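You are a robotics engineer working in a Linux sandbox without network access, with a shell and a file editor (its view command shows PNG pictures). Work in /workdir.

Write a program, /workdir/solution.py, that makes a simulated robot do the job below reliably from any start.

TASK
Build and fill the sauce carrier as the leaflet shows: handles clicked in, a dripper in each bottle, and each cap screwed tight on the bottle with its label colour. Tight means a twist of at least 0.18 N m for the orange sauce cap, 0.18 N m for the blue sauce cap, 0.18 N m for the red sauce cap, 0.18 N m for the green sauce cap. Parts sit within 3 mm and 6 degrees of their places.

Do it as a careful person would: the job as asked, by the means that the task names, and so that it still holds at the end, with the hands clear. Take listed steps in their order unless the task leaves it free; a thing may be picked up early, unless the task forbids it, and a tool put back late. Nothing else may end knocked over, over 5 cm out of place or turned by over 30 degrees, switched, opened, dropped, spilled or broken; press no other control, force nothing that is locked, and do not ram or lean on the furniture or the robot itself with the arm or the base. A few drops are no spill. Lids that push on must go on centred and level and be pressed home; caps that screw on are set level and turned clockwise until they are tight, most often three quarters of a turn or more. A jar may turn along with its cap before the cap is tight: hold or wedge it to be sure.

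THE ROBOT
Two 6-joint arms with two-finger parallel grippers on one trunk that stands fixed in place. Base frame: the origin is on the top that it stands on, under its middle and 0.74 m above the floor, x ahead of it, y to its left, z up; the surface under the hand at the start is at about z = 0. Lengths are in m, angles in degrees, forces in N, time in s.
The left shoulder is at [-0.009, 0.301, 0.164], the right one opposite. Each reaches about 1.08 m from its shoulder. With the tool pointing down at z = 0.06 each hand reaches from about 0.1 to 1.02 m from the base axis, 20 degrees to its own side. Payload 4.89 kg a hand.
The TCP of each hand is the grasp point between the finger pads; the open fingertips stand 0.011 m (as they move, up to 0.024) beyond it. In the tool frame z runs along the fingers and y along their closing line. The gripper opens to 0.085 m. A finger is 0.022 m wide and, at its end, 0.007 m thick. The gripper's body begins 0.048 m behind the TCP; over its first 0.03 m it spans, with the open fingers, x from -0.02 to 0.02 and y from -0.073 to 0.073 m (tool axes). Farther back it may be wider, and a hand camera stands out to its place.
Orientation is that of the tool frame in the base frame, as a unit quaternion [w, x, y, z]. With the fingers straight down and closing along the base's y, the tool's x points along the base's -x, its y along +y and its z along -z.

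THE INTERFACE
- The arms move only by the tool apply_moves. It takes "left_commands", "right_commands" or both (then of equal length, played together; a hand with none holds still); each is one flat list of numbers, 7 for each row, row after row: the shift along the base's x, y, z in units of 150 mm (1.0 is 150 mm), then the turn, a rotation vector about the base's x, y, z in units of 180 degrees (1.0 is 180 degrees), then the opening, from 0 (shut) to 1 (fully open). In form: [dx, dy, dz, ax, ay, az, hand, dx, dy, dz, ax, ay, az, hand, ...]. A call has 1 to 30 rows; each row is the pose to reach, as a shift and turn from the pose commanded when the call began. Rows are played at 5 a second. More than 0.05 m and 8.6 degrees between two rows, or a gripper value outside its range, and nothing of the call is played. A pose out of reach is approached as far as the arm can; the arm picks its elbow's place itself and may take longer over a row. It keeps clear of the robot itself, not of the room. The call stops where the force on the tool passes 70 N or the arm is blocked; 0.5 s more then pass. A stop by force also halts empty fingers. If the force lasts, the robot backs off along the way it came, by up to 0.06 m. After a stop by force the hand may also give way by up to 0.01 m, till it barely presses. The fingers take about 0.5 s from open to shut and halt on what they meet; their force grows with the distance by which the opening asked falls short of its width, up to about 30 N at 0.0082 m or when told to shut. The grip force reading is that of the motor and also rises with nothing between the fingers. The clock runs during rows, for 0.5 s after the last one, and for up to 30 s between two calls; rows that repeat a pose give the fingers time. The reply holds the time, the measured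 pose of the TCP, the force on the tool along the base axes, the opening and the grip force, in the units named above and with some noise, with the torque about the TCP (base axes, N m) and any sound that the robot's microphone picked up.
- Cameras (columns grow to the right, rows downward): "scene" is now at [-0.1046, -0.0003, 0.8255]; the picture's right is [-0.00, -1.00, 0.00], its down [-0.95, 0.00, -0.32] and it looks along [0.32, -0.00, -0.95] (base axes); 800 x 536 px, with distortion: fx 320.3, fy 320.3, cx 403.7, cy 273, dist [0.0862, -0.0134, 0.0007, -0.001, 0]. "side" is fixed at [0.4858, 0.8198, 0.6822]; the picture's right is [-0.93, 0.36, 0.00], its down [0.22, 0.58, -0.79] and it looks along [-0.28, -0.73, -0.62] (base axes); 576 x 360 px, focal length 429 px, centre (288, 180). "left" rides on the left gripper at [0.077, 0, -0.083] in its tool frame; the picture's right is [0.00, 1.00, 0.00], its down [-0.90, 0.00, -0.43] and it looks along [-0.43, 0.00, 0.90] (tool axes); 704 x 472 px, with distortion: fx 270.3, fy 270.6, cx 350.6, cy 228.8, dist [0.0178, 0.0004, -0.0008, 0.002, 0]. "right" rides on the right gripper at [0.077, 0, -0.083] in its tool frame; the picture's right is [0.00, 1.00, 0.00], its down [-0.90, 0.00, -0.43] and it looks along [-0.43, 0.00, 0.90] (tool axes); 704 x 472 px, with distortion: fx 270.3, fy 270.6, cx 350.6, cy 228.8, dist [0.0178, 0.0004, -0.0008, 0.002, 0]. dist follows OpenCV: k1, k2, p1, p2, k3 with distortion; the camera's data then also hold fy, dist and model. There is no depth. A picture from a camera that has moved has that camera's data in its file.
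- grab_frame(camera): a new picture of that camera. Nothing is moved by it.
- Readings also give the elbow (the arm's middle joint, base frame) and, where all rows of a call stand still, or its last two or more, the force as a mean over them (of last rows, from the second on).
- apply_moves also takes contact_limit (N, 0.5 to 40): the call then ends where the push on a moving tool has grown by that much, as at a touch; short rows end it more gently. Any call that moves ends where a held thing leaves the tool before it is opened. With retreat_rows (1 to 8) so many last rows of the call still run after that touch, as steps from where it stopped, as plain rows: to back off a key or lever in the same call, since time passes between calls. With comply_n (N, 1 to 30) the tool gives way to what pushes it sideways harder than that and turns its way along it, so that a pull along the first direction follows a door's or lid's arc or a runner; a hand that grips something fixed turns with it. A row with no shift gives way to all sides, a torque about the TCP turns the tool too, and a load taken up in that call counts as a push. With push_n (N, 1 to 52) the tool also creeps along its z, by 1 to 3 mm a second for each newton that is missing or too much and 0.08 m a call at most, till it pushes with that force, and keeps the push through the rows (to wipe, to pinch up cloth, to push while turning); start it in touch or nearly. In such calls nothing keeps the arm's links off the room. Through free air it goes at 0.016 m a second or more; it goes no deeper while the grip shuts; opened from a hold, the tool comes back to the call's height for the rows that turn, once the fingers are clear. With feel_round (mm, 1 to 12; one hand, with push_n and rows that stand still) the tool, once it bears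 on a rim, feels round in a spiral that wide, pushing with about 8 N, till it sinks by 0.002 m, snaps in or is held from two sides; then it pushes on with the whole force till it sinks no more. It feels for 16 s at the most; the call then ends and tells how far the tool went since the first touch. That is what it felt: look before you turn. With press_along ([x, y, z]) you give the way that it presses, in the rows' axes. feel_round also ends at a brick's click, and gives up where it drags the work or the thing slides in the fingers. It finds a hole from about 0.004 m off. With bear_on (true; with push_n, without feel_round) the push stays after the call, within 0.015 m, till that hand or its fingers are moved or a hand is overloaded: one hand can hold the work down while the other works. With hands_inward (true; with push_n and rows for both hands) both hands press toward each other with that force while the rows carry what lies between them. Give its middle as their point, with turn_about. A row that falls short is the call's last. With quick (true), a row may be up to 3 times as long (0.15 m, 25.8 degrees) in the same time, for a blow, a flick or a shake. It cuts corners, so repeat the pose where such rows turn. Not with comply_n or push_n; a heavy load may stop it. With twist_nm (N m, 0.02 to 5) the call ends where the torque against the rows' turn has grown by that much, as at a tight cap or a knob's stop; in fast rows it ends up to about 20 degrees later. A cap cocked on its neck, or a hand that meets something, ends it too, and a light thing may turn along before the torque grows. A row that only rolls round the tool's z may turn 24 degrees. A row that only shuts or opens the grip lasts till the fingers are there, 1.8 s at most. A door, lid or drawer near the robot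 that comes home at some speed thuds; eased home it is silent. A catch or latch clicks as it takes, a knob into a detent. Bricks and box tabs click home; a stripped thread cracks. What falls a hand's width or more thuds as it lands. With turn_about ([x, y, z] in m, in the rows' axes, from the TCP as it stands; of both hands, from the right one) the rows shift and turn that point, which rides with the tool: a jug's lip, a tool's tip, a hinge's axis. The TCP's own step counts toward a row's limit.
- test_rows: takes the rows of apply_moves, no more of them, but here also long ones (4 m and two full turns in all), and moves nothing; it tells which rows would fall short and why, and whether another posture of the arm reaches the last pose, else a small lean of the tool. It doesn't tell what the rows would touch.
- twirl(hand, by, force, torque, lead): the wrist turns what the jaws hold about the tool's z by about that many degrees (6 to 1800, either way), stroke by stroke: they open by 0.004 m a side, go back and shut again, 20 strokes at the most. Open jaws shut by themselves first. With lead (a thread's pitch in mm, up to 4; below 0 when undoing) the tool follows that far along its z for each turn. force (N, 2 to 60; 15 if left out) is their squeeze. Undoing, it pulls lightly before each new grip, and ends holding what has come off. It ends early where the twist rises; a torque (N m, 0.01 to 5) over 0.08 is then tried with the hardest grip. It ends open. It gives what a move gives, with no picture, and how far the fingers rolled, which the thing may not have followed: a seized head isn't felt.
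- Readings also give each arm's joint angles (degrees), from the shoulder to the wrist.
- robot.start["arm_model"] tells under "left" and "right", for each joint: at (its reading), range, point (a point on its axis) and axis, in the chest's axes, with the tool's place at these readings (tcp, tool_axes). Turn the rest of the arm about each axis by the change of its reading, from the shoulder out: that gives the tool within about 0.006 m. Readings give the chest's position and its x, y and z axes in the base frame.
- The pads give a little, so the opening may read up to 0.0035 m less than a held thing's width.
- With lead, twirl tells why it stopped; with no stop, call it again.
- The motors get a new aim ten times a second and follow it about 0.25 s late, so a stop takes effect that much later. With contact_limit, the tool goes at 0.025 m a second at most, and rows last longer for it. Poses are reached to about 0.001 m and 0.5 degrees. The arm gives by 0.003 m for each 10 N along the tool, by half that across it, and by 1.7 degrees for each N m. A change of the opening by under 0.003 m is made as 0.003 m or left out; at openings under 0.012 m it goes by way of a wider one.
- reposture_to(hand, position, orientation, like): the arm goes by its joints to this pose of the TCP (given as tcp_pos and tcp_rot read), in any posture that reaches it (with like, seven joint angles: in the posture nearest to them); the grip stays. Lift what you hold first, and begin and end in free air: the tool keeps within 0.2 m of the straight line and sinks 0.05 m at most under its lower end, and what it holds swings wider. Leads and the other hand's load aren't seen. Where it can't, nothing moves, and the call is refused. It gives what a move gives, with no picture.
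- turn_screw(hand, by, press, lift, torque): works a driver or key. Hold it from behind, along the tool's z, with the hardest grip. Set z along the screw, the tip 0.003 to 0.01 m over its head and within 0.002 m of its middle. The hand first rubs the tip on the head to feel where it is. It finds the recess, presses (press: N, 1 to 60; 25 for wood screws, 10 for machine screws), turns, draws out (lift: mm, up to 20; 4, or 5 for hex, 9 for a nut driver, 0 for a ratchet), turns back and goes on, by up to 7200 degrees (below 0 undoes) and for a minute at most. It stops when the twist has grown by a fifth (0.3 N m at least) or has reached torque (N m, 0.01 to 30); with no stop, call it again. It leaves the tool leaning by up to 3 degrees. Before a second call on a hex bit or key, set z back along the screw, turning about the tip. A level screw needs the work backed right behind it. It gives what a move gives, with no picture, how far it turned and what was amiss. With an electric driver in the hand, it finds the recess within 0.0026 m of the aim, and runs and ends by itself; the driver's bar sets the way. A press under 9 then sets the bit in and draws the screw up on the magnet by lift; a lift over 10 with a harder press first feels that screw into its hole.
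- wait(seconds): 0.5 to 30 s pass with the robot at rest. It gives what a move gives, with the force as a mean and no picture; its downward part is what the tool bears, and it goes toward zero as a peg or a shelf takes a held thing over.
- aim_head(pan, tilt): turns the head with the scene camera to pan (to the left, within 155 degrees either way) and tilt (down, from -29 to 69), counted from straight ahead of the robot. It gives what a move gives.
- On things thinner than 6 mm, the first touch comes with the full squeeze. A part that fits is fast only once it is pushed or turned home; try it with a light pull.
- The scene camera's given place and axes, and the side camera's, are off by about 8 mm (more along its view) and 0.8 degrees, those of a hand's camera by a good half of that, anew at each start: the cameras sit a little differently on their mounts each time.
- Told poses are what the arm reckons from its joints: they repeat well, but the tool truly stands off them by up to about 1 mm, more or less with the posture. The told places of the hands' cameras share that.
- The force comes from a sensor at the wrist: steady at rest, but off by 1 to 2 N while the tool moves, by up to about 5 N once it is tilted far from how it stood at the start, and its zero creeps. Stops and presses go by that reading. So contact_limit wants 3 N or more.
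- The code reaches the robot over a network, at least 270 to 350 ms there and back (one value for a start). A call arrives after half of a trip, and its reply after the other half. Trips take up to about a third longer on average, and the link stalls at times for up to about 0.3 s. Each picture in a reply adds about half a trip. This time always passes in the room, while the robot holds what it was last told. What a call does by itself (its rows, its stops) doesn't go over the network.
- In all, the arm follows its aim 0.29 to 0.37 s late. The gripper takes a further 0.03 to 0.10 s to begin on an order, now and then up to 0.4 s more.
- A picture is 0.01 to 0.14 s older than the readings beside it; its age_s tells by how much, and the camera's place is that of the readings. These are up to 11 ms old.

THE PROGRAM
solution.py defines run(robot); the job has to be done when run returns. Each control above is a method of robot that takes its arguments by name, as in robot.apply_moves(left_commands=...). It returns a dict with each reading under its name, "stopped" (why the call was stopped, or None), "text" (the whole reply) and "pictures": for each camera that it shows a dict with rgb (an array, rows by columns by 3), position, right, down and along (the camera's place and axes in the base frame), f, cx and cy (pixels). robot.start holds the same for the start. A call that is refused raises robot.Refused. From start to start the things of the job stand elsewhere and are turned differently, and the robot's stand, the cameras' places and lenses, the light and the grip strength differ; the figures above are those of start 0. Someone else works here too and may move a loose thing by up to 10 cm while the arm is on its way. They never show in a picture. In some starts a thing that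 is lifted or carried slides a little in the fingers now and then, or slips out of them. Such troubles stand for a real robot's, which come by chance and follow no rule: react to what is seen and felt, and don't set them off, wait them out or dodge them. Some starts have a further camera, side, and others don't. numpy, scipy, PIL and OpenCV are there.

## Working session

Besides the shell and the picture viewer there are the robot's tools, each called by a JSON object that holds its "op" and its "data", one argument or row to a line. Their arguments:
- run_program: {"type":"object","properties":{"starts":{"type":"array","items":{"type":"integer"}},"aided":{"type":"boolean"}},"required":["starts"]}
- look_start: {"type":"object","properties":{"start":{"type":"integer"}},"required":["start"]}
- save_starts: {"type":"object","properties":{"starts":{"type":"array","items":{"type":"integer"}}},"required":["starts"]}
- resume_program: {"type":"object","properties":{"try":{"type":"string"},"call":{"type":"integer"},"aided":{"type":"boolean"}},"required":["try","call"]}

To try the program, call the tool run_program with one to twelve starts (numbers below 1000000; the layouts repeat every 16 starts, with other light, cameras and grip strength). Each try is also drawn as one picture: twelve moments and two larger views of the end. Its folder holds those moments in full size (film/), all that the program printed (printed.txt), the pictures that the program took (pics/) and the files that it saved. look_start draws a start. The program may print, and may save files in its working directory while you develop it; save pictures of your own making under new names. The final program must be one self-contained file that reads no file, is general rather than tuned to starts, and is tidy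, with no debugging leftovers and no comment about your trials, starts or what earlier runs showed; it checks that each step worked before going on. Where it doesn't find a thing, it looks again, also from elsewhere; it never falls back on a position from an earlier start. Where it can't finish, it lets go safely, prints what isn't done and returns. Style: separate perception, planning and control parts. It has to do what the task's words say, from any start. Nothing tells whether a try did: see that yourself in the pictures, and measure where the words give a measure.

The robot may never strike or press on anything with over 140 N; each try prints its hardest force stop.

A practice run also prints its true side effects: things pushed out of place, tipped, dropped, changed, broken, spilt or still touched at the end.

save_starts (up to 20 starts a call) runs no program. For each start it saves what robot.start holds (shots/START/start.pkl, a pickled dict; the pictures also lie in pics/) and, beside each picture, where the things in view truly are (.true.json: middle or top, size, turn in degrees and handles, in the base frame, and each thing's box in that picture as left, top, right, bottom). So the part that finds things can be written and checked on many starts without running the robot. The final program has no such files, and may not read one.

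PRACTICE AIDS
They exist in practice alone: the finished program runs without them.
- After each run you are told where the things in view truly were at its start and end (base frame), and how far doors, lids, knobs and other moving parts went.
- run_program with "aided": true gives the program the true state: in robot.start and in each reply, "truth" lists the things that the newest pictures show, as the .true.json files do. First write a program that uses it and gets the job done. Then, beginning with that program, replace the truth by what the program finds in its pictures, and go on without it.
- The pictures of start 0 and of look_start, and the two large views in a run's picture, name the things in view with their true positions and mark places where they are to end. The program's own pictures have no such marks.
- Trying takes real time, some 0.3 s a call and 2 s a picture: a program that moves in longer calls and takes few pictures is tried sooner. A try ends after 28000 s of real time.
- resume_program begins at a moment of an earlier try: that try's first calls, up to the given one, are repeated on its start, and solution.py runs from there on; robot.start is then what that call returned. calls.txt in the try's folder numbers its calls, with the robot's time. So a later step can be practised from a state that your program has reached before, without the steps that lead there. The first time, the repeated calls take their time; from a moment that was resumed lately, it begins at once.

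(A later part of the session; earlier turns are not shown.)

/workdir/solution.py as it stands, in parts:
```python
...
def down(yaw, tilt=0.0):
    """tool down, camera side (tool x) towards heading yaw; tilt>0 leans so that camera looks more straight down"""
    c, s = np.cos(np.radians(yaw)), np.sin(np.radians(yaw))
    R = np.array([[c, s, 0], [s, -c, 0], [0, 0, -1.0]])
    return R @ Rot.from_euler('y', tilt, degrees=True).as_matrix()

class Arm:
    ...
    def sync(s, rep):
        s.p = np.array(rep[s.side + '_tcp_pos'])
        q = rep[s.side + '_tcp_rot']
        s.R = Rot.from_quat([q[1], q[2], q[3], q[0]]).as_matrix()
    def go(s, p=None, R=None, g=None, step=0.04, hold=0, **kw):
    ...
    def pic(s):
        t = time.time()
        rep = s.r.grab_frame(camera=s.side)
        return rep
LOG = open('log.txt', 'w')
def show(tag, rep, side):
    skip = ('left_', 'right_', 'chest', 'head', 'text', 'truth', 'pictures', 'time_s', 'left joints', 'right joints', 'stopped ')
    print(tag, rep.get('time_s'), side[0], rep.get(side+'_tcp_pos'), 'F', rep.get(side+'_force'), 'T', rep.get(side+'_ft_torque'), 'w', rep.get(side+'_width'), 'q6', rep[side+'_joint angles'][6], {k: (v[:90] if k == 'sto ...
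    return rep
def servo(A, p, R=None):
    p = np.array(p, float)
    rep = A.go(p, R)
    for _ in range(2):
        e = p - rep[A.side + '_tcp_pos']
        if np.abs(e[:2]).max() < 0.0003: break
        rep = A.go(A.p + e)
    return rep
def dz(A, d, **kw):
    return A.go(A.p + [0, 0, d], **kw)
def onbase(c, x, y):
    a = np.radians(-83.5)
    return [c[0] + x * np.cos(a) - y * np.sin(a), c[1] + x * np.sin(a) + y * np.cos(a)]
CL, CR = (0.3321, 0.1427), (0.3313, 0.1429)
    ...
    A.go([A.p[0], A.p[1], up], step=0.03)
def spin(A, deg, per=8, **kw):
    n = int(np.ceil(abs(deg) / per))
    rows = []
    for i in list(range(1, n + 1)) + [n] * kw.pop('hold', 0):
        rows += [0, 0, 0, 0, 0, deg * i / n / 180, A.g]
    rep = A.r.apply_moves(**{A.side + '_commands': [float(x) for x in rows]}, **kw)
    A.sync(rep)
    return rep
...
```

```bash
cd /workdir; ls runs/008_start3 runs/008_start3/pics | head -60; cat dev/mont.py; cat dev/rect.py; head -c 3000 truth16.txt
```

```text
runs/008_start3:
calls.txt
film
film.png
log.txt
pics
printed.txt
solution.py

runs/008_start3/pics:
251_right.json
251_right.png
253_right.json
253_right.png
256_right.json
256_right.png
259_right.json
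259_right.png
262_right.json
262_right.png
267_right.json
267_right.png
270_right.json
270_right.png
273_right.json
273_right.png
276_right.json
276_right.png
280_right.json
280_right.png
import sys
from PIL import Image, ImageDraw
# usage: mont.py out cols scale dir files...   (file may have :l,t,r,b crop)
out, cols, sc, d = sys.argv[1], int(sys.argv[2]), float(sys.argv[3]), sys.argv[4]
ims=[]
for f in sys.argv[5:]:
    crop=None
    if ':' in f:
        f,c=f.split(':'); crop=tuple(int(x) for x in c.split(','))
    im=Image.open(f'{d}/{f}' + ('' if f.endswith('g') and '.' in f else '.png')).convert('RGB')
    if crop: im=im.crop(crop)
    im=im.resize((int(im.width*sc),int(im.height*sc)),Image.BICUBIC if sc>=1 else Image.LANCZOS)
    ImageDraw.Draw(im).text((3,3),f,fill=(255,255,0))
    ims.append(im)
w=max(i.width for i in ims); h=max(i.height for i in ims)
W=Image.new('RGB',(w*cols,h*((len(ims)+cols-1)//cols)))
for i,im in enumerate(ims): W.paste(im,((i%cols)*w,(i//cols)*h))
W.save('/workdir/pics/'+out+'.png')
import json, numpy as np, cv2
from PIL import Image
def load(path):
    c=json.load(open(path+'.json')); c['rgb']=np.array(Image.open(path+'.png').convert('RGB')); return c
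def proj(c,P):
    R=np.array([c['right'],c['down'],c['along']]); q=(P-np.array(c['position']))@R.T
    x,y=q[...,0]/q[...,2],q[...,1]/q[...,2]
    k1,k2,p1,p2,k3=c.get('dist',[0]*5); r2=x*x+y*y; k=1+k1*r2+k2*r2**2
    return np.stack([c['f']*(x*k+2*p1*x*y+p2*(r2+2*x*x))+c['cx'], c.get('fy',c['f'])*(y*k+p1*(r2+2*y*y)+2*p2*x*y)+c['cy']],-1)
def rect(c,o,u,v,ur,vr,s,grid=10,gamma=1.0,pr=None):
    """ur, vr in mm; s px per mm; v is up"""
    U,V=np.meshgrid(np.arange(ur[0],ur[1],1/s),np.arange(vr[1],vr[0],-1/s))
    P=np.array(o)+(U[...,None]*np.array(u)+V[...,None]*np.array(v))/1000
    m=(proj(c,P) if pr is None else pr(P)).astype(np.float32)
    im=cv2.remap(c['rgb'],m[...,0],m[...,1],cv2.INTER_CUBIC)
    im=(255*(im/255.)**gamma).astype(np.uint8)
    ov=im.copy()
    for a in range(-1000,1000,grid):
        if ur[0]<=a<ur[1]:
            x=int(round((a-ur[0])*s)); cv2.line(ov,(x,0),(x,im.shape[0]),(0,255,255),1)
        if vr[0]<a<=vr[1]:
            y=int(round((vr[1]-a)*s)); cv2.line(ov,(0,y),(im.shape[1],y),(0,255,255),1)
    im=cv2.addWeighted(im,.75,ov,.25,0)
    for a in range(-1000,1000,grid*(1 if grid*s>=35 else 2)):
        if ur[0]<=a<ur[1]: cv2.putText(im,str(a),(int((a-ur[0])*s)+1,10),0,.35,(0,0,255))
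        if vr[0]<a<=vr[1]: cv2.putText(im,str(a),(0,int((vr[1]-a)*s)-1),0,.35,(0,0,255))
    return im
def sheet(ims,out,width=1800):
    x=y=h=0; pos=[]
    for im in ims:
        if x+im.shape[1]>width: x=0;y+=h+4;h=0
        pos.append((x,y)); x+=im.shape[1]+4; h=max(h,im.shape[0])
    W=np.zeros((y+h,max(p[0]+im.shape[1] for p,im in zip(pos,ims)),3),np.uint8)
    for (x,y),im in zip(pos,ims): W[y:y+im.shape[0],x:x+im.shape[1]]=im
    Image.fromarray(W).save('/workdir/pics/'+out+'.png')
== start 0 [0.4744, 0.0238, 0.2881] [0.5516, -0.512, 0.2959] [0.0001, -0.0001, 0.1639] [-0.3, 71.6] ['scene', 'right', 'left', 'side']
   comeback sauce bottle [0.25, -0.36, 0.075] [0.046, 0.046, 0.142] -90.0 0 
   divider [0.286, 0.212, 0.032] [0.08, 0.005, 0.056] -90.0 0 
   divider [0.286, 0.3, 0.032] [0.08, 0.005, 0.056] -90.0 0 
   divider [0.286, 0.388, 0.032] [0.08, 0.005, 0.056] -90.0 0 
   green tomato sauce bottle [0.32, -0.36, 0.075] [0.046, 0.046, 0.142] -90.0 0 
   hot pepper sauce bottle [-0.048, -0.181, 0.023] [0.046, 0.046, 0.142] 44.0 90 
   notched side slat [0.348, 0.3, 0.032] [0.236, 0.006, 0.055] -90.0 0 
   notched side slat [0.406, 0.3, 0.032] [0.236, 0.006, 0.055] -90.0 0 
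   ranch sauce bottle [0.39, -0.36, 0.075] [0.046, 0.046, 0.142] -90.0 0 
   sauce carrier base [0.23, -0.019, 0.036] [0.274, 0.096, 0.072] -34.0 0 
   white dripper [0.18, -0.21, 0.015] [0.02, 0.02, 0.022] -90.0 0 
   white dripper [0.25, -0.21, 0.015] [0.02, 0.02, 0.022] -90.0 0 
   white dripper [0.32, -0.21, 0.015] [0.02, 0.02, 0.022] -90.0 0 
   white dripper [0.39, -0.21, 0.015] [0.02, 0.02, 0.022] -90.0 0 
   wire carrier handle [0.206, 0.24, 0.041] [0.015, 0.063, 0.074] 0.0 0 
   wire carrier handle [0.206, 0.36, 0.041] [0.015, 0.063, 0.074] 0.0 0 
== start 1 [0.5191, 0.2125, 0.2734] [0.6104, -0.222, 0.3166] [0.0, -0.0001, 0.1642] [8.7, 62.8] ['scene', 'right', 'left', 'side']
   comeback sauce bottle [0.3, -0.21, 0.075] [0.046, 0.046, 0.142] -90.0 0 
   divider [0.335, 0.362, 0.032] [0.08, 0.005, 0.056] -90.0 0 
   divider [0.335, 0.45, 0.032] [0.08, 0.005, 0.056] -90.0 0 
   divider [0.335, 0.538, 0.032] [0.08, 0.005, 0.056] -90.0 0 
   green tomato sauce bottle [0.37, -0.21, 0.075] [0.046, 0.046, 0.142] -90.0 0 
   hot pepper sauce bottle [0.218, -0.157, 0.075] [0.046, 0.046, 0.142] -117.0 0 
   notched side slat [0.397, 0.45, 0.032] [0.236, 0.006, 0.055] -90.0 0 
   notched side slat [0.455, 0.45, 0.032] [0.236, 0.006, 0.055] -90.0 0 
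   ranch sauce bottle [0.44, -0.21, 0.075] [0.046, 0.046, 0.142] -90.0 0 
   sauce carrier base [0.343, 0.135, 0.036] [0.274, 0.096, 0.072] -131.0 0 
   white dripper [0.23, -0.06, 0.015] [0.02, 0.02, 0.022] -90.0 0 
   white dripper [0.3, -0.06, 0.015] [0.02, 0.02, 0.022] -90.0 0 
   white dripper [0.37, -0.06, 0.015] [0.02, 0.02, 0.022] -90.0 0 
   white dripper [0.44, -0.06, 0.015] [0.02, 0.02, 0.022] -90.0 0 
   wire carrier handle [0.255, 0.39, 0.041] [0.015, 0.063, 0.074] 0.0 0 
   wire carrier handle [0.255, 0.51, 0.041] [0.015, 0.063, 0.074] 0.0 0 
== start 2 [0.2075, 0.9175, 0.2946] [0.5136, -0.2823, 0.2719] [0.0001, -0.0001, 0.1641] [39.1, 59.5] ['scene', 'right', 'left', 'side']
   comeback sauce bottle [0.251, 0.24, 0.075] [0.046, 0.046, 0.142] -90.0 0 
   divider [0.285, 0.812, 0.032] [0.08, 0.005, 0.056] -90.0 0 
   divider [0.285, 0.9, 0.032] [0.08, 0.005, 0.056] -90.0 0 
   divider [0.285, 0.988, 0.032] [0.08, 0.005, 0.056] -90.0 0 
   green tomato sauce bottle [0.321, 0.24, 0.075] [0.046, 0.046,
```

View /workdir/start0/pics/000_scene.png

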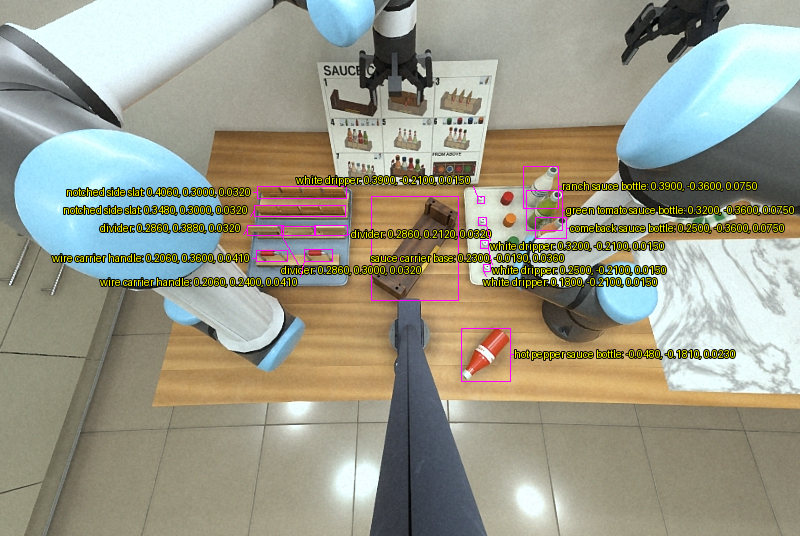

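```bash
cd /workdir; python3 dev/mont.py m1 3 1.5 runs/008_start3/pics 251_right:200,200,500,472 253_right:200,200,500,472 256_right:200,200,500,472 259_right:200,200,500,472 270_right:200,200,500,472 280_right:200,100,500,372
```

```text
(no output)
```

View /workdir/pics/m1.png

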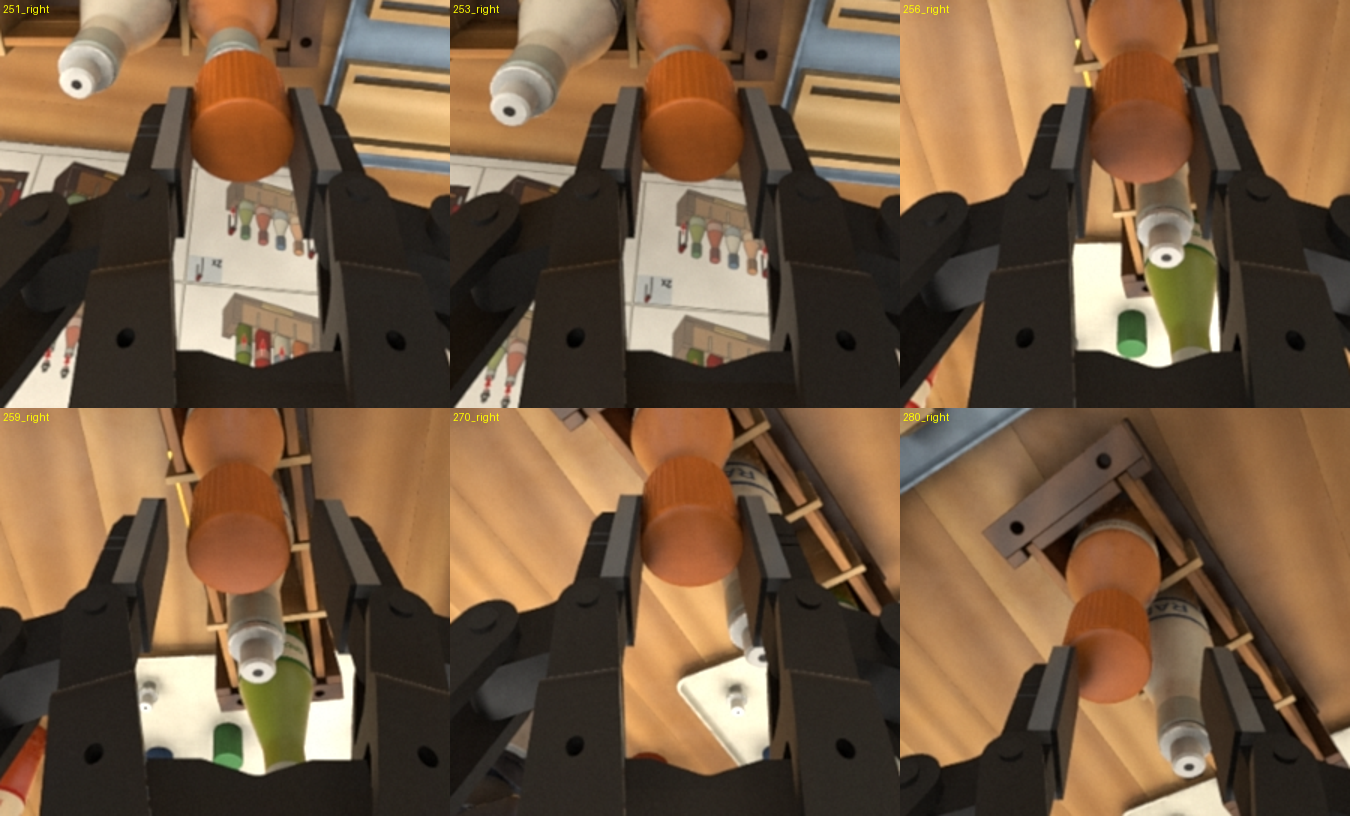

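```bash
cd /workdir; python3 - <<'E'
s=open('solution.py').read()
s=s[:s.index('def spin(')]
open('dev/mini3.py','w').write(s+'''
def spin(A, deg, xy, per=8, **kw):
    n = max(1, int(np.ceil(abs(deg) / per)))
    rows = []
    e = (np.array(xy) - A.p[:2]) / 0.15
    lean = np.cross(A.R[:, 2], [0, 0, -1.0])
    for i in list(range(1, n + 1)) + [n] * kw.pop('hold', 0):
        rv = (Rot.from_euler('z', deg * i / n, degrees=True) * Rot.from_rotvec(lean)).as_rotvec() / np.pi
        rows += [e[0], e[1], 0, *rv, A.g]
    rep = A.r.apply_moves(**{A.side + '_commands': [float(x) for x in rows]}, **kw)
    A.sync(rep)
    return rep
def tr(rep, *names):
    print([(t['name'][:8], t['centre'], t['yaw'], t.get('tilt')) for t in rep['truth'] if any(n in t['name'] for n in names)], file=LOG, flush=True)
''')
E
cat dev/mini3.py > solution.py; cat >> solution.py <<'E'
def run(robot):
    L, R = Arm(robot, 'left'), Arm(robot, 'right')
    R.g = 0
    xy = onbase(CR, -0.0855, 0)
    print(xy, R.p, file=LOG)
    show('back', spin(R, 200, xy), 'right')
    show('back', spin(R, 0, xy), 'right')
    show('cap', dz(R, -0.03, contact_limit=4, step=0.002), 'right'); tr(R.pic(), 'comeback')
    for i in range(10):
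        show('spin', spin(R, -30, xy, per=6, push_n=6, twist_nm=0.25, bear_on=True), 'right')
        tr(R.pic(), 'comeback')
    for f in (10, 15, 20, 25):
        R.g = 0.45
        spin(R, 0, xy, hold=2)
        q6 = spin(R, 0, xy)['right_joint angles'][6]
        for _ in range(2): show('back', spin(R, (q6 + 100) / 2, xy), 'right')
        R.g = 0
        show('shut', spin(R, 0, xy, hold=3), 'right')
        show('push %d' % f, spin(R, 0, xy, push_n=f, hold=6, bear_on=True), 'right')
        for i in range(4):
            rep = show('spin %d' % f, spin(R, -40, xy, per=4, push_n=f, twist_nm=0.35, bear_on=True), 'right')
            tr(R.pic(), 'comeback', 'base')
    R.go(g=0.45, hold=2); dz(R, 0.06); R.pic()
    LOG.flush()
E
```

```text
(no output)
```

{"op": "resume_program", "data": {
  "try": "007_start3",
  "call": 213,
  "aided": true
}}

```text
start 3: the program ran to its end; ended at 488 s after 83 calls; force stops 0; side effects: none; picture: runs/009_start3/film.png
truly, at the start (base frame, m): sauce carrier base middle [0.332, 0.142, 0.036], turned -84.0 degrees; notched side slat middle [0.455, 0.45, 0.032], turned -90.0 degrees; notched side slat middle [0.397, 0.45, 0.032], turned -90.0 degrees; divider middle [0.335, 0.538, 0.032], turned -90.0 degrees; divider middle [0.335, 0.45, 0.032], turned -90.0 degrees; divider middle [0.335, 0.362, 0.032], turned -90.0 degrees; comeback sauce bottle middle [0.3, -0.21, 0.075], turned -90.0 degrees; white dripper middle [0.44, -0.06, 0.015], turned -90.0 degrees; ranch sauce bottle middle [0.44, -0.21, 0.075], turned -90.0 degrees; white dripper middle [0.37, -0.06, 0.015], turned -90.0 degrees; hot pepper sauce bottle middle [0.091, -0.132, 0.071], turned 27.0 degrees; white dripper middle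 [0.3, -0.06, 0.015], turned -90.0 degrees; green tomato sauce bottle middle [0.37, -0.21, 0.075], turned -90.0 degrees; white dripper middle [0.23, -0.06, 0.015], turned -90.0 degrees; wire carrier handle middle [0.255, 0.51, 0.041], turned 0.0 degrees; wire carrier handle middle [0.255, 0.39, 0.041], turned 0.0 degrees
truly, at the end (base frame, m): sauce carrier base middle [0.332, 0.143, 0.036], turned -84.0 degrees; notched side slat middle [0.302, 0.14, 0.04], turned -84.0 degrees; notched side slat middle [0.363, 0.146, 0.04], turned -84.0 degrees; divider middle [0.325, 0.199, 0.04], turned -174.0 degrees; divider middle [0.332, 0.142, 0.04], turned -174.0 degrees; divider middle [0.339, 0.087, 0.04], turned -174.0 degrees; comeback sauce bottle middle [0.322, 0.228, 0.083], turned -7.0 degrees; white dripper middle [0.342, 0.058, 0.156], turned -84.0 degrees; ranch sauce bottle middle [0.329, 0.172, 0.083], turned 7.0 degrees; white dripper middle [0.329, 0.172, 0.156], turned -86.0 degrees; hot pepper sauce bottle middle [0.091, -0.132, 0.071], turned 27.0 degrees; white dripper middle [0.322, 0.228, 0.156], turned -100.0 degrees; green tomato sauce bottle middle [0.341, 0.057, 0.083], turned 6.0 degrees; white dripper middle [0.23, -0.06, 0.015], turned -90.0 degrees; wire carrier handle middle [0.255, 0.51, 0.041], turned 0.0 degrees; wire carrier handle middle [0.255, 0.39, 0.041], turned 0.0 degrees
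```

```bash
cd /workdir; cut -c1-230 runs/009_start3/log.txt
```

```text
[np.float64(0.321621125222844), np.float64(0.22785039366034823)] [0.3206 0.2286 0.2067]
back 334.2 r [0.3222, 0.2275, 0.2061] F [-0.2, -0.1, -0.4] T [-0.01, 0.0, 0.01] w 0.0297 q6 -149.6 {}
back 335.4 r [0.3222, 0.2275, 0.2062] F [-0.1, -0.2, -0.7] T [0.02, 0.02, 0.01] w 0.0297 q6 -149.5 {}
cap 339.2 r [0.3217, 0.2279, 0.182] F [-0.4, -0.5, 0.2] T [0.08, -0.03, 0.02] w 0.0297 q6 -149.4 {'stopped': 'stopped in row 15 (right hand): the force on the tool changed by as much as was asked; the'}
[('comeback', [0.323, 0.227, 0.083], 7.0, 1)]
spin 341.7 r [0.3216, 0.2282, 0.1817] F [-1.3, -1.0, 6.0] T [-0.07, 0.02, 0.05] w 0.0297 q6 -119.5 {}
[('comeback', [0.322, 0.227, 0.083], 4.0, 1)]
spin 344.2 r [0.3213, 0.2279, 0.1817] F [-1.0, -0.4, 5.2] T [-0.06, -0.12, 0.02] w 0.0297 q6 -89.8 {}
[('comeback', [0.322, 0.228, 0.083], 2.0, 0)]
spin 346.6 r [0.3224, 0.2283, 0.1813] F [-0.2, -0.6, 5.5] T [-0.04, -0.14, 0.05] w 0.0297 q6 -59.8 {}
[('comeback', [0.322, 0.228, 0.083], 1.0, 1)]
spin 349.0 r [0.3212, 0.2281, 0.181] F [-0.4, 0.6, 5.0] T [-0.19, -0.08, 0.03] w 0.0297 q6 -29.7 {}
[('comeback', [0.322, 0.228, 0.083], 0.0, 0)]
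spin 351.5 r [0.3217, 0.2272, 0.1809] F [-0.2, 0.7, 5.5] T [-0.05, 0.01, 0.04] w 0.0297 q6 0.2 {}
[('comeback', [0.322, 0.227, 0.083], -1.0, 1)]
spin 353.9 r [0.3216, 0.2277, 0.1805] F [0.9, -0.6, 5.4] T [-0.3, 0.0, 0.04] w 0.0297 q6 30.0 {}
[('comeback', [0.322, 0.228, 0.083], -1.0, 0)]
spin 356.3 r [0.3218, 0.2279, 0.1803] F [-0.1, -1.1, 6.2] T [-0.28, 0.06, 0.05] w 0.0297 q6 60.1 {}
[('comeback', [0.322, 0.228, 0.083], -2.0, 0)]
spin 358.9 r [0.3215, 0.2281, 0.18] F [0.4, -0.5, 5.8] T [-0.27, 0.06, 0.03] w 0.0297 q6 90.2 {}
[('comeback', [0.322, 0.228, 0.083], -2.0, 0)]
spin 361.5 r [0.3213, 0.2279, 0.1795] F [-1.0, -1.0, 6.4] T [-0.16, 0.21, 0.03] w 0.0297 q6 120.3 {}
[('comeback', [0.322, 0.228, 0.083], -3.0, 0)]
spin 363.8 r [0.3213, 0.2282, 0.1793] F [-0.7, 0.0, 5.8] T [0.0, 0.15, 0.07] w 0.0297 q6 150.2 {}
[('comeback', [0.322, 0.228, 0.083], -3.0, 0)]
back 371.3 r [0.3216, 0.228, 0.1764] F [-0.1, -0.1, -0.3] T [0.0, 0.03, 0.01] w 0.0383 q6 25.2 {}
back 375.5 r [0.3216, 0.2279, 0.1768] F [-0.1, 0.0, -0.3] T [0.02, 0.03, -0.01] w 0.0383 q6 -99.9 {}
shut 377.3 r [0.3213, 0.2278, 0.1769] F [-1.0, -0.2, -0.2] T [-0.05, 0.21, 0.01] w 0.029 q6 -99.7 {}
push 10 379.6 r [0.3218, 0.2281, 0.1768] F [-1.7, -0.8, 10.0] T [-0.17, 0.25, 0.03] w 0.029 q6 -99.7 {}
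spin 10 382.5 r [0.322, 0.2282, 0.1764] F [-2.0, -1.0, 10.1] T [-0.25, 0.3, 0.07] w 0.029 q6 -59.9 {}
[('sauce ca', [0.332, 0.143, 0.036], -84.0, 0), ('comeback', [0.323, 0.228, 0.083], -4.0, 0)]
spin 10 385.9 r [0.3219, 0.2277, 0.1761] F [-0.1, 0.5, 8.8] T [-0.07, 0.14, 0.06] w 0.029 q6 -20.0 {}
[('sauce ca', [0.332, 0.143, 0.036], -84.0, 0), ('comeback', [0.323, 0.228, 0.083], -4.0, 0)]
spin 10 389.4 r [0.3217, 0.2281, 0.1757] F [0.2, 0.1, 9.0] T [0.19, 0.06, 0.05] w 0.029 q6 20.2 {}
[('sauce ca', [0.332, 0.143, 0.036], -84.0, 0), ('comeback', [0.323, 0.228, 0.083], -5.0, 0)]
spin 10 392.8 r [0.322, 0.2279, 0.1754] F [0.3, 0.1, 8.9] T [0.02, -0.01, 0.05] w 0.029 q6 60.2 {}
[('sauce ca', [0.332, 0.143, 0.036], -84.0, 0), ('comeback', [0.323, 0.228, 0.083], -5.0, 0)]
back 399.2 r [0.3224, 0.2279, 0.1695] F [-0.2, -0.3, -0.2] T [0.02, 0.01, 0.01] w 0.0383 q6 -20.2 {}
back 402.3 r [0.3213, 0.2274, 0.1696] F [-0.4, 0.0, -0.6] T [-0.01, -0.01, 0.02] w 0.0383 q6 -100.2 {}
shut 404.1 r [0.3221, 0.2279, 0.1701] F [-1.5, -0.2, -0.2] T [-0.07, 0.14, 0.0] w 0.0297 q6 -100.2 {}
push 15 406.4 r [0.3219, 0.2285, 0.1697] F [-2.4, -2.7, 16.1] T [-0.3, 0.19, 0.01] w 0.0297 q6 -100.1 {}
spin 15 409.4 r [0.3216, 0.2281, 0.1694] F [-0.1, 0.6, 14.0] T [-0.11, 0.19, 0.03] w 0.0297 q6 -60.3 {}
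[('sauce ca', [0.332, 0.143, 0.036], -84.0, 0), ('comeback', [0.323, 0.228, 0.083], -5.0, 0)]
spin 15 412.8 r [0.3217, 0.2282, 0.169] F [0.2, 0.6, 15.4] T [-0.16, 0.02, 0.07] w 0.0297 q6 -20.0 {}
[('sauce ca', [0.332, 0.143, 0.036], -84.0, 0), ('comeback', [0.323, 0.228, 0.083], -5.0, 0)]
spin 15 417.0 r [0.3225, 0.2276, 0.169] F [2.4, -1.8, 15.3] T [-0.26, -0.06, 0.12] w 0.0297 q6 19.7 {}
[('sauce ca', [0.332, 0.143, 0.036], -84.0, 0), ('comeback', [0.323, 0.227, 0.083], -25.0, 0)]
spin 15 420.9 r [0.321, 0.2278, 0.1689] F [-1.0, -1.0, 16.0] T [-0.2, -0.17, 0.07] w 0.0297 q6 59.7 {}
[('sauce ca', [0.332, 0.143, 0.036], -84.0, 0), ('comeback', [0.322, 0.228, 0.083], -63.0, 0)]
back 427.0 r [0.322, 0.2281, 0.161] F [-0.2, 0.0, -0.1] T [-0.02, 0.02, 0.02] w 0.0383 q6 -20.2 {}
back 430.0 r [0.3213, 0.2278, 0.1615] F [0.1, 0.1, -0.1] T [-0.05, 0.06, 0.04] w 0.0383 q6 -100.1 {}
shut 431.7 r [0.3213, 0.2277, 0.1616] F [-0.6, -0.4, 0.4] T [-0.06, 0.05, 0.03] w 0.029 q6 -100.0 {}
push 20 434.1 r [0.3217, 0.2286, 0.1616] F [-2.7, -4.0, 21.3] T [-0.27, 0.21, 0.03] w 0.029 q6 -100.0 {}
spin 20 438.2 r [0.3228, 0.2282, 0.1614] F [0.0, 0.7, 19.6] T [-0.18, 0.09, 0.14] w 0.029 q6 -60.5 {}
[('sauce ca', [0.332, 0.143, 0.036], -84.0, 0), ('comeback', [0.324, 0.229, 0.083], -97.0, 0)]
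spin 20 442.1 r [0.3216, 0.2284, 0.1614] F [0.6, 0.2, 19.8] T [-0.13, -0.08, 0.2] w 0.029 q6 -20.5 {}
[('sauce ca', [0.332, 0.143, 0.036], -84.0, 0), ('comeback', [0.323, 0.229, 0.083], -136.0, 0)]
spin 20 445.9 r [0.3219, 0.2275, 0.1614] F [1.7, 0.6, 21.3] T [-0.2, -0.06, 0.16] w 0.029 q6 19.6 {}
[('sauce ca', [0.332, 0.143, 0.036], -84.0, 0), ('comeback', [0.324, 0.228, 0.083], -175.0, 0)]
spin 20 451.0 r [0.3216, 0.2278, 0.1613] F [1.9, -1.6, 19.7] T [-0.14, -0.05, 0.21] w 0.029 q6 59.5 {}
[('sauce ca', [0.332, 0.143, 0.036], -84.0, 0), ('comeback', [0.324, 0.228, 0.083], 147.0, 0)]
back 457.3 r [0.3216, 0.2279, 0.151] F [0.3, 0.0, 0.2] T [-0.03, 0.1, 0.02] w 0.038 q6 -20.3 {}
back 460.4 r [0.3218, 0.228, 0.1509] F [0.2, -0.2, -0.2] T [-0.01, 0.08, 0.02] w 0.038 q6 -100.3 {}
shut 462.2 r [0.3214, 0.2277, 0.1511] F [-0.1, 0.8, -0.2] T [0.18, 0.09, 0.02] w 0.0287 q6 -100.1 {}
push 25 464.5 r [0.3217, 0.228, 0.1509] F [-1.4, -2.0, 23.8] T [-0.12, 0.27, 0.05] w 0.0287 q6 -100.2 {}
spin 25 468.6 r [0.3231, 0.228, 0.1511] F [0.3, -3.4, 25.9] T [-0.24, -0.03, 0.22] w 0.0287 q6 -60.7 {}
[('sauce ca', [0.332, 0.143, 0.036], -84.0, 0), ('comeback', [0.325, 0.227, 0.083], 110.0, 0)]
spin 25 474.3 r [0.3214, 0.2282, 0.1507] F [0.5, -2.9, 26.5] T [-0.4, -0.01, 0.25] w 0.0287 q6 -20.6 {}
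[('sauce ca', [0.332, 0.143, 0.036], -84.0, 0), ('comeback', [0.322, 0.227, 0.083], 71.0, 0)]
spin 25 478.9 r [0.3213, 0.2282, 0.1507] F [-0.7, -0.3, 25.9] T [-0.13, -0.07, 0.27] w 0.0287 q6 19.5 {}
[('sauce ca', [0.332, 0.143, 0.036], -84.0, 0), ('comeback', [0.322, 0.228, 0.083], 32.0, 0)]
spin 25 484.3 r [0.3223, 0.228, 0.1505] F [1.8, -1.8, 25.2] T [-0.24, -0.19, 0.27] w 0.0287 q6 59.3 {}
[('sauce ca', [0.332, 0.143, 0.036], -84.0, 0), ('comeback', [0.322, 0.228, 0.083], -7.0, 0)]
```

```bash
cd /workdir; tail -4 runs/009_start3/calls.txt | cut -c1-200; grep -n "" runs/009_start3/calls.txt | sed -n '210,262p' | cut -c1-120
```

```text
293 484.7 s grab_frame
294 486.4 s apply_moves
295 487.7 s apply_moves
296 488.0 s grab_frame
210:210 325.5 s apply_moves
211:211 326.7 s apply_moves
212:212 327.8 s apply_moves
213:213 328.1 s grab_frame
214:214 334.2 s apply_moves
215:215 335.4 s apply_moves
216:216 339.2 s apply_moves
217:217 339.6 s grab_frame
218:218 341.7 s apply_moves
219:219 342.1 s grab_frame
220:220 344.2 s apply_moves
221:221 344.5 s grab_frame
222:222 346.6 s apply_moves
223:223 346.9 s grab_frame
224:224 349.0 s apply_moves
225:225 349.4 s grab_frame
226:226 351.5 s apply_moves
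227:227 351.8 s grab_frame
228:228 353.9 s apply_moves
229:229 354.2 s grab_frame
230:230 356.3 s apply_moves
231:231 356.8 s grab_frame
232:232 358.9 s apply_moves
233:233 359.2 s grab_frame
234:234 361.5 s apply_moves
235:235 361.8 s grab_frame
236:236 363.8 s apply_moves
237:237 364.3 s grab_frame
238:238 366.0 s apply_moves
239:239 367.1 s apply_moves
240:240 371.3 s apply_moves
241:241 375.5 s apply_moves
242:242 377.3 s apply_moves
243:243 379.6 s apply_moves
244:244 382.5 s apply_moves
245:245 382.9 s grab_frame
246:246 385.9 s apply_moves
247:247 386.2 s grab_frame
248:248 389.4 s apply_moves
249:249 389.7 s grab_frame
250:250 392.8 s apply_moves
251:251 393.1 s grab_frame
252:252 394.9 s apply_moves
253:253 396.1 s apply_moves
254:254 399.2 s apply_moves
255:255 402.3 s apply_moves
256:256 404.1 s apply_moves
257:257 406.4 s apply_moves
258:258 409.4 s apply_moves
259:259 409.7 s grab_frame
260:260 412.8 s apply_moves
261:261 413.1 s grab_frame
262:262 417.0 s apply_moves
```

```bash
cd /workdir
sed -n '/^def run/,$p' runs/007_start3/solution.py; sed -n '/^def run/,$p' runs/004_start3/solution.py | head -40
```

```text
def run(robot):
    L, R = Arm(robot, 'left'), Arm(robot, 'right')
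    R.go([0.45, -0.35, 0.33])
    L.go([0.36, 0.3, 0.28])
    for x, y in ((0.397, 0.03065), (0.455, -0.03065)):
        pick(L, [x, 0.4503, 0.06], 270, 0.3, 0.16)
        servo(L, onbase(CL, 0, y) + [0.16], down(276.5)); L.pic()
        servo(L, onbase(CL, 0, y) + [0.133]); L.pic()
        show('slat', dz(L, -0.068, contact_limit=6), 'left')
        L.go(g=0.25, hold=2); dz(L, 0.09); L.pic()
    for y, x in ((0.362, 0.057), (0.45, 0), (0.538, -0.057)):
        pick(L, [0.335, y + 0.0003, 0.065], 270, 0.3, 0.16)
        servo(L, onbase(CL, x, 0) + [0.16], down(186.5)); L.pic()
        servo(L, onbase(CL, x, 0) + [0.133]); L.pic()
        show('divider', dz(L, -0.063, contact_limit=6), 'left')
        L.go(g=0.2, hold=2); dz(L, 0.09); L.pic()
    L.go([0.33, 0.3, 0.3], down(180)); L.go([0.4, 0.5, 0.3], g=1)
    for p, x in (([0.30, -0.2095, 0.15], -0.0855), ([0.44, -0.2095, 0.15], -0.0285), ([0.37, -0.2095, 0.15], 0.0855)):
        pick(R, p, 180, 0.55, 0.32)
        R.go(onbase(CR, x, 0) + [0.32], down(276.5)); R.pic()
        servo(R, onbase(CR, x, 0) + [0.22]); R.pic()
        show('bottle', dz(R, -0.066, contact_limit=6), 'right')
        R.go(g=0.55, hold=2); dz(R, 0.06); R.pic(); dz(R, 0.1)
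    for px, x in ((0.3, -0.0855), (0.37, -0.0285), (0.44, 0.0855)):
        pick(R, [px - 0.0005, -0.0595, 0.0395], 180, 0.4, 0.24)
        R.go(onbase(CR, x, 0) + [0.24], down(186.5))
        servo(R, onbase(CR, x, 0) + [0.21]); R.pic()
        servo(R, onbase(CR, x, 0) + [0.194]); R.pic()
        show('dripper', dz(R, -0.016, contact_limit=4, step=0.002), 'right')
        show('dripper2', dz(R, -0.016, contact_limit=30, step=0.002), 'right')
        R.go(g=0.4, hold=2); dz(R, 0.04); R.pic(); dz(R, 0.03)
    pick(R, [0.3695, -0.1295, 0.040], 180, 0.6, 0.24)
    R.go(onbase(CR, -0.0855, 0) + [0.24], down(186.5))
    servo(R, onbase(CR, -0.0855, 0) + [0.22]); R.pic()
    servo(R, onbase(CR, -0.0855, 0) + [0.207]); R.pic()
def run(robot):
    L, R = Arm(robot, 'left'), Arm(robot, 'right')
    L.go([0.33, 0.24, 0.33])
    L.go([0.44, 0.15, 0.05], down(180, -35)); L.pic()
    L.go([0.47, 0.15, 0.13], down(180, -35)); L.pic()
    L.go([0.45, 0.25, 0.08], down(180, -35)); L.pic()
    L.go([0.33, 0.2, 0.28], down(270))
    R.go([0.33, -0.1, 0.33], down(270))
    R.go([0.33, 0.05, 0.27], down(270, -64.5)); R.pic()
    L.go(g=0.35, hold=3); R.pic()
    L.go(g=0.0, hold=3); R.pic(); L.pic()
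    L.go(R=down(180)); R.pic()
    L.go(R=down(270), g=0.3)
    R.go([0.33, 0.12, 0.23], down(270, -64.5))
    for name, p in (('slat', [0.397, 0.45, 0.06]), ('divider', [0.335, 0.45, 0.065]), ('handle', [0.255, 0.51, 0.083])):
        L.go([p[0], p[1], 0.18], down(270), g=0.35)
        L.go(p); L.pic()
        show(L.go(g=0, hold=3), 'left'); L.pic()
        show(L.go([p[0], p[1], 0.18], step=0.02), 'left')
        show(robot.wait(seconds=1), 'left')
        L.go([0.33, 0.26, 0.28], down(180)); R.pic(); L.pic()
        if name == 'slat':
            L.go([0.33, 0.3, 0.28], down(270)); L.go([0.33, 0.29, 0.28], down(335)); R.pic(); L.go([0.33, 0.3, 0.28], down(270))
        else:
            L.go([0.33, 0.19, 0.28], down(180)); R.pic()
        L.go([p[0], p[1], 0.18], down(270))
        L.go([p[0], p[1], p[2] + 0.03])
        show(L.go(p, contact_limit=8), 'left')
        L.go(g=0.35, hold=3)
        L.go([p[0], p[1], 0.18])
    L.go([0.33, 0.3, 0.28], down(180))
    R.go([0.33, -0.1, 0.33], down(270)); R.go(R=down(180))
    L.go([0.33, 0.12, 0.22], down(90, -64.5))
    for name, p in (('dripper', [0.3, -0.06, 0.042]), ('cap', [0.37, -0.13, 0.038]), ('bottle', [0.37, -0.21, 0.145])):
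        R.go([p[0], p[1], 0.32], down(180), g=0.6)
        R.go(p); R.pic()
        show(R.go(g=0, hold=3), 'right'); R.pic()
        show(R.go([p[0], p[1], 0.32], step=0.02), 'right')
        show(robot.wait(seconds=1), 'right')
        R.go([0.33, 0.04, 0.28 if name != 'bottle' else 0.33], down(180)); L.pic(); R.pic()
```

```bash
cd /workdir; cat dev/mini3.py > solution.py; cat >> solution.py <<'E'
def run(robot):
    L, R = Arm(robot, 'left'), Arm(robot, 'right')
    xy = onbase(CR, -0.0855, 0)
    for g in (0.0, 0.16):
        R.g = g
        q6 = spin(R, 0, xy, hold=3)['right_joint angles'][6]
        for _ in range(2): show('back', spin(R, (q6 + 130) / 2, xy), 'right')
        servo(R, xy + [0.2])
        show('touch', dz(R, -0.02, contact_limit=4, step=0.002), 'right'); R.pic()
        for f in (20, 35, 50):
            show('push %d' % f, spin(R, 0, xy, push_n=f, hold=6, bear_on=True), 'right')
            for i in range(2):
                rep = show('spin %d' % f, spin(R, -30, xy, per=4, push_n=f, twist_nm=0.6, bear_on=True), 'right')
                tr(R.pic(), 'comeback', 'base')
        dz(R, 0.03)
    R.sync(spin(R, 0, xy))
    R.go([0.255, 0.39, 0.24], down(180), g=0.95)
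    servo(R, [0.2545, 0.39, 0.12]); R.pic()
    servo(R, [0.2545, 0.39, 0.068]); R.pic()
    show('grip', R.go(g=0, hold=2), 'right'); R.pic()
    R.go([0.2545, 0.39, 0.22], step=0.03); tr(R.pic(), 'handle')
    h = onbase(CR, -0.1284, 0)
    servo(R, h + [0.18], down(96.5)); R.pic()
    servo(R, h + [0.141]); tr(R.pic(), 'handle')
    for f in (3, 6, 12, 20):
        show('insert %d' % f, dz(R, -0.04, contact_limit=f, step=0.002), 'right'); tr(R.pic(), 'handle')
    R.go(g=0.95, hold=2); dz(R, 0.06); tr(R.pic(), 'handle')
    R.go(g=0, hold=3)
    servo(R, h + [0.18])
    show('touch', dz(R, -0.05, contact_limit=4, step=0.002), 'right'); R.pic()
    for f in (15, 30, 50):
        show('push %d' % f, spin(R, 0, h, push_n=f, hold=6, bear_on=True), 'right'); tr(R.pic(), 'handle')
    dz(R, 0.06); tr(R.pic(), 'handle')
    LOG.flush()
E
```

```text
(no output)
```

{"op": "resume_program", "data": {
  "try": "009_start3",
  "call": 296,
  "aided": true
}}

```text
start 3: the program ran to its end; ended at 635 s after 91 calls; force stops 0; side effects: none; picture: runs/010_start3/film.png
truly, at the start (base frame, m): sauce carrier base middle [0.332, 0.142, 0.036], turned -84.0 degrees; notched side slat middle [0.455, 0.45, 0.032], turned -90.0 degrees; notched side slat middle [0.397, 0.45, 0.032], turned -90.0 degrees; divider middle [0.335, 0.538, 0.032], turned -90.0 degrees; divider middle [0.335, 0.45, 0.032], turned -90.0 degrees; divider middle [0.335, 0.362, 0.032], turned -90.0 degrees; comeback sauce bottle middle [0.3, -0.21, 0.075], turned -90.0 degrees; white dripper middle [0.44, -0.06, 0.015], turned -90.0 degrees; ranch sauce bottle middle [0.44, -0.21, 0.075], turned -90.0 degrees; white dripper middle [0.37, -0.06, 0.015], turned -90.0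 degrees; hot pepper sauce bottle middle [0.091, -0.132, 0.071], turned 27.0 degrees; white dripper middle [0.3, -0.06, 0.015], turned -90.0 degrees; green tomato sauce bottle middle [0.37, -0.21, 0.075], turned -90.0 degrees; white dripper middle [0.23, -0.06, 0.015], turned -90.0 degrees; wire carrier handle middle [0.255, 0.51, 0.041], turned 0.0 degrees; wire carrier handle middle [0.255, 0.39, 0.041], turned 0.0 degrees
truly, at the end (base frame, m): sauce carrier base middle [0.332, 0.143, 0.036], turned -84.0 degrees; notched side slat middle [0.301, 0.14, 0.04], turned -84.0 degrees; notched side slat middle [0.363, 0.146, 0.04], turned -84.0 degrees; divider middle [0.325, 0.199, 0.04], turned -174.0 degrees; divider middle [0.332, 0.143, 0.04], turned -174.0 degrees; divider middle [0.338, 0.087, 0.04], turned -174.0 degrees; comeback sauce bottle middle [0.321, 0.228, 0.083], turned -31.0 degrees; white dripper middle [0.341, 0.058, 0.156], turned -84.0 degrees; ranch sauce bottle middle [0.329, 0.172, 0.083], turned 6.0 degrees; white dripper middle [0.329, 0.172, 0.156], turned -86.0 degrees; hot pepper sauce bottle middle [0.091, -0.132, 0.071], turned 27.0 degrees; white dripper middle [0.321, 0.228, 0.156], turned -123.0 degrees; green tomato sauce bottle middle [0.341, 0.058, 0.083], turned 6.0 degrees; white dripper middle [0.23, -0.06, 0.015], turned -90.0 degrees; wire carrier handle middle [0.255, 0.51, 0.041], turned 0.0 degrees; wire carrier handle middle [0.255, 0.39, 0.041], turned 0.0 degrees
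```

```bash
cd /workdir; cut -c1-210 runs/010_start3/log.txt | sed "s/{'stopped': 'stopped in row/STOP/; s/('sauce ca', \[0.332, 0.143, 0.036\], -84.0, 0), //" | cut -c1-150
```

```text
back 493.2 r [0.322, 0.2282, 0.1979] F [-0.2, 0.0, -0.1] T [-0.01, 0.02, 0.02] w 0.0 q6 -35.0 {}
back 496.6 r [0.3213, 0.2277, 0.1978] F [-0.3, 0.0, -0.2] T [0.01, -0.02, 0.02] w 0.0 q6 -130.2 {}
touch 499.8 r [0.322, 0.2282, 0.1936] F [-0.3, -0.1, 0.7] T [0.01, 0.01, 0.03] w 0.0 q6 -130.1 STOP 6 (right hand): the force on the tool changed by a
push 20 502.7 r [0.3219, 0.2284, 0.1932] F [-0.8, -1.8, 20.2] T [0.01, 0.03, 0.01] w 0.0 q6 -130.1 {}
spin 20 505.2 r [0.3217, 0.2283, 0.1931] F [0.7, 0.1, 21.1] T [0.02, -0.1, 0.16] w 0.0 q6 -100.2 {}
[('comeback', [0.322, 0.228, 0.083], -8.0, 0)]
spin 20 508.2 r [0.3217, 0.2283, 0.1932] F [0.6, 0.0, 19.3] T [-0.03, -0.08, 0.15] w 0.0 q6 -70.3 {}
[('comeback', [0.322, 0.228, 0.083], -9.0, 0)]
push 35 511.0 r [0.3219, 0.2282, 0.1928] F [-0.9, -0.1, 35.0] T [0.05, -0.05, 0.04] w 0.0 q6 -70.0 {}
spin 35 513.5 r [0.3223, 0.2284, 0.1928] F [0.7, -1.1, 34.8] T [-0.02, -0.06, 0.23] w 0.0 q6 -40.6 {}
[('comeback', [0.322, 0.228, 0.083], -11.0, 0)]
spin 35 516.5 r [0.3217, 0.2276, 0.1931] F [2.0, 0.4, 34.9] T [-0.01, -0.02, 0.21] w 0.0 q6 -10.6 {}
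[('comeback', [0.322, 0.228, 0.083], -12.0, 0)]
push 50 519.4 r [0.3217, 0.228, 0.1929] F [-0.2, -1.9, 49.3] T [-0.1, 0.04, 0.04] w 0.0 q6 -10.1 {}
spin 50 522.8 r [0.322, 0.2283, 0.1928] F [1.1, -3.4, 48.7] T [-0.07, 0.01, 0.3] w 0.0 q6 19.6 {}
[('comeback', [0.322, 0.228, 0.083], -15.0, 0)]
spin 50 525.8 r [0.3216, 0.2286, 0.1928] F [0.5, -0.7, 50.8] T [0.07, -0.08, 0.28] w 0.0 q6 49.2 {}
[('comeback', [0.322, 0.228, 0.083], -17.0, 0)]
back 532.7 r [0.3213, 0.2283, 0.1967] F [-0.4, -0.7, -0.2] T [0.09, 0.0, 0.03] w 0.0139 q6 -39.7 {}
back 536.0 r [0.3213, 0.2278, 0.197] F [-0.2, -0.3, -0.3] T [0.01, 0.02, 0.03] w 0.0139 q6 -130.0 {}
touch 541.4 r [0.3215, 0.2277, 0.194] F [-0.3, -0.5, 0.4] T [0.04, 0.02, 0.05] w 0.0139 q6 -129.9 STOP 6 (right hand): the force on the tool changed b
push 20 544.2 r [0.322, 0.2287, 0.1934] F [-1.7, -2.6, 20.3] T [-0.18, 0.17, 0.03] w 0.0139 q6 -129.7 {}
spin 20 546.8 r [0.3223, 0.2283, 0.1933] F [-1.1, -0.5, 20.9] T [-0.06, -0.02, 0.19] w 0.0139 q6 -100.2 {}
[('comeback', [0.322, 0.228, 0.083], -19.0, 0)]
spin 20 549.8 r [0.3216, 0.2278, 0.1937] F [-0.3, -0.2, 18.6] T [-0.01, 0.0, 0.19] w 0.0139 q6 -70.1 {}
[('comeback', [0.322, 0.228, 0.083], -20.0, 0)]
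push 35 552.6 r [0.3215, 0.2282, 0.1934] F [-0.9, -2.7, 35.5] T [-0.07, 0.15, 0.04] w 0.0145 q6 -69.7 {}
spin 35 555.5 r [0.3219, 0.2289, 0.1932] F [0.7, -1.5, 34.4] T [-0.05, -0.01, 0.25] w 0.0096 q6 -40.4 {}
[('comeback', [0.322, 0.229, 0.083], -22.0, 0)]
spin 35 558.6 r [0.3221, 0.2276, 0.1935] F [2.6, 1.5, 34.4] T [-0.07, -0.02, 0.19] w 0.0096 q6 -10.5 {}
[('comeback', [0.322, 0.228, 0.083], -25.0, 0)]
push 50 561.5 r [0.3224, 0.2283, 0.1933] F [0.6, -0.7, 51.0] T [-0.21, 0.05, 0.03] w 0.0099 q6 -10.0 {}
spin 50 564.4 r [0.3225, 0.2279, 0.1929] F [3.8, -0.7, 48.1] T [-0.04, -0.03, 0.33] w 0.0109 q6 19.4 {}
[('comeback', [0.321, 0.228, 0.083], -27.0, 0)]
spin 50 568.5 r [0.3212, 0.228, 0.1903] F [3.4, 0.1, 47.4] T [0.05, -0.03, -0.02] w 0.0201 q6 49.9 {}
[('comeback', [0.321, 0.228, 0.083], -31.0, 0)]
grip 584.5 r [0.2542, 0.3906, 0.1186] F [-0.1, 0.1, -0.5] T [-0.02, 0.02, 0.03] w 0.0 q6 65.8 {}
[('wire car', [0.255, 0.51, 0.041], 0.0, 0), ('wire car', [0.255, 0.39, 0.041], 0.0, 0)]
[('wire car', [0.255, 0.51, 0.041], 0.0, 0), ('wire car', [0.255, 0.39, 0.041], 0.0, 0)]
insert 3 600.1 r [0.3176, 0.2708, 0.1015] F [0.3, -0.5, -0.2] T [0.07, 0.08, 0.05] w 0.0 q6 142.6 {}
[('wire car', [0.255, 0.51, 0.041], 0.0, 0), ('wire car', [0.255, 0.39, 0.041], 0.0, 0)]
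insert 6 602.7 r [0.3173, 0.2707, 0.0957] F [0.1, 0.0, 0.5] T [0.04, 0.06, 0.04] w 0.0 q6 142.6 STOP 6 (right hand): the force on the tool changed by 
[('wire car', [0.255, 0.51, 0.041], 0.0, 0), ('wire car', [0.255, 0.39, 0.041], 0.0, 0)]
insert 12 605.1 r [0.3173, 0.2707, 0.0957] F [-0.2, -0.2, 0.7] T [0.03, 0.04, 0.05] w 0.0 q6 142.6 STOP 5 (right hand): the force on the tool changed 
[('wire car', [0.255, 0.51, 0.041], 0.0, 0), ('wire car', [0.255, 0.39, 0.041], 0.0, 0)]
insert 20 607.8 r [0.3172, 0.2708, 0.0957] F [-0.1, 0.2, 0.9] T [-0.01, 0.06, 0.04] w 0.0 q6 142.6 STOP 6 (right hand): the force on the tool changed 
[('wire car', [0.255, 0.51, 0.041], 0.0, 0), ('wire car', [0.255, 0.39, 0.041], 0.0, 0)]
[('wire car', [0.255, 0.51, 0.041], 0.0, 0), ('wire car', [0.255, 0.39, 0.041], 0.0, 0)]
touch 623.9 r [0.3173, 0.2707, 0.1294] F [0.5, -0.2, 0.0] T [0.02, 0.16, 0.04] w 0.0 q6 142.6 {}
push 15 626.8 r [0.3174, 0.2707, 0.0958] F [-1.6, -3.6, 16.2] T [-0.16, 0.19, 0.05] w 0.0 q6 142.6 {}
[('wire car', [0.255, 0.51, 0.041], 0.0, 0), ('wire car', [0.255, 0.39, 0.041], 0.0, 0)]
push 30 629.5 r [0.3173, 0.2707, 0.0957] F [-1.5, -6.4, 29.2] T [-0.25, 0.16, 0.05] w 0.0 q6 142.6 {}
[('wire car', [0.255, 0.51, 0.041], 0.0, 0), ('wire car', [0.255, 0.39, 0.041], 0.0, 0)]
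push 50 632.6 r [0.3173, 0.2707, 0.0957] F [-4.9, -12.6, 51.8] T [-0.42, 0.24, 0.02] w 0.0 q6 142.7 {}
[('wire car', [0.255, 0.51, 0.041], 0.0, 0), ('wire car', [0.255, 0.39, 0.041], 0.0, 0)]
[('wire car', [0.255, 0.51, 0.041], 0.0, 0), ('wire car', [0.255, 0.39, 0.041], 0.0, 0)]
```

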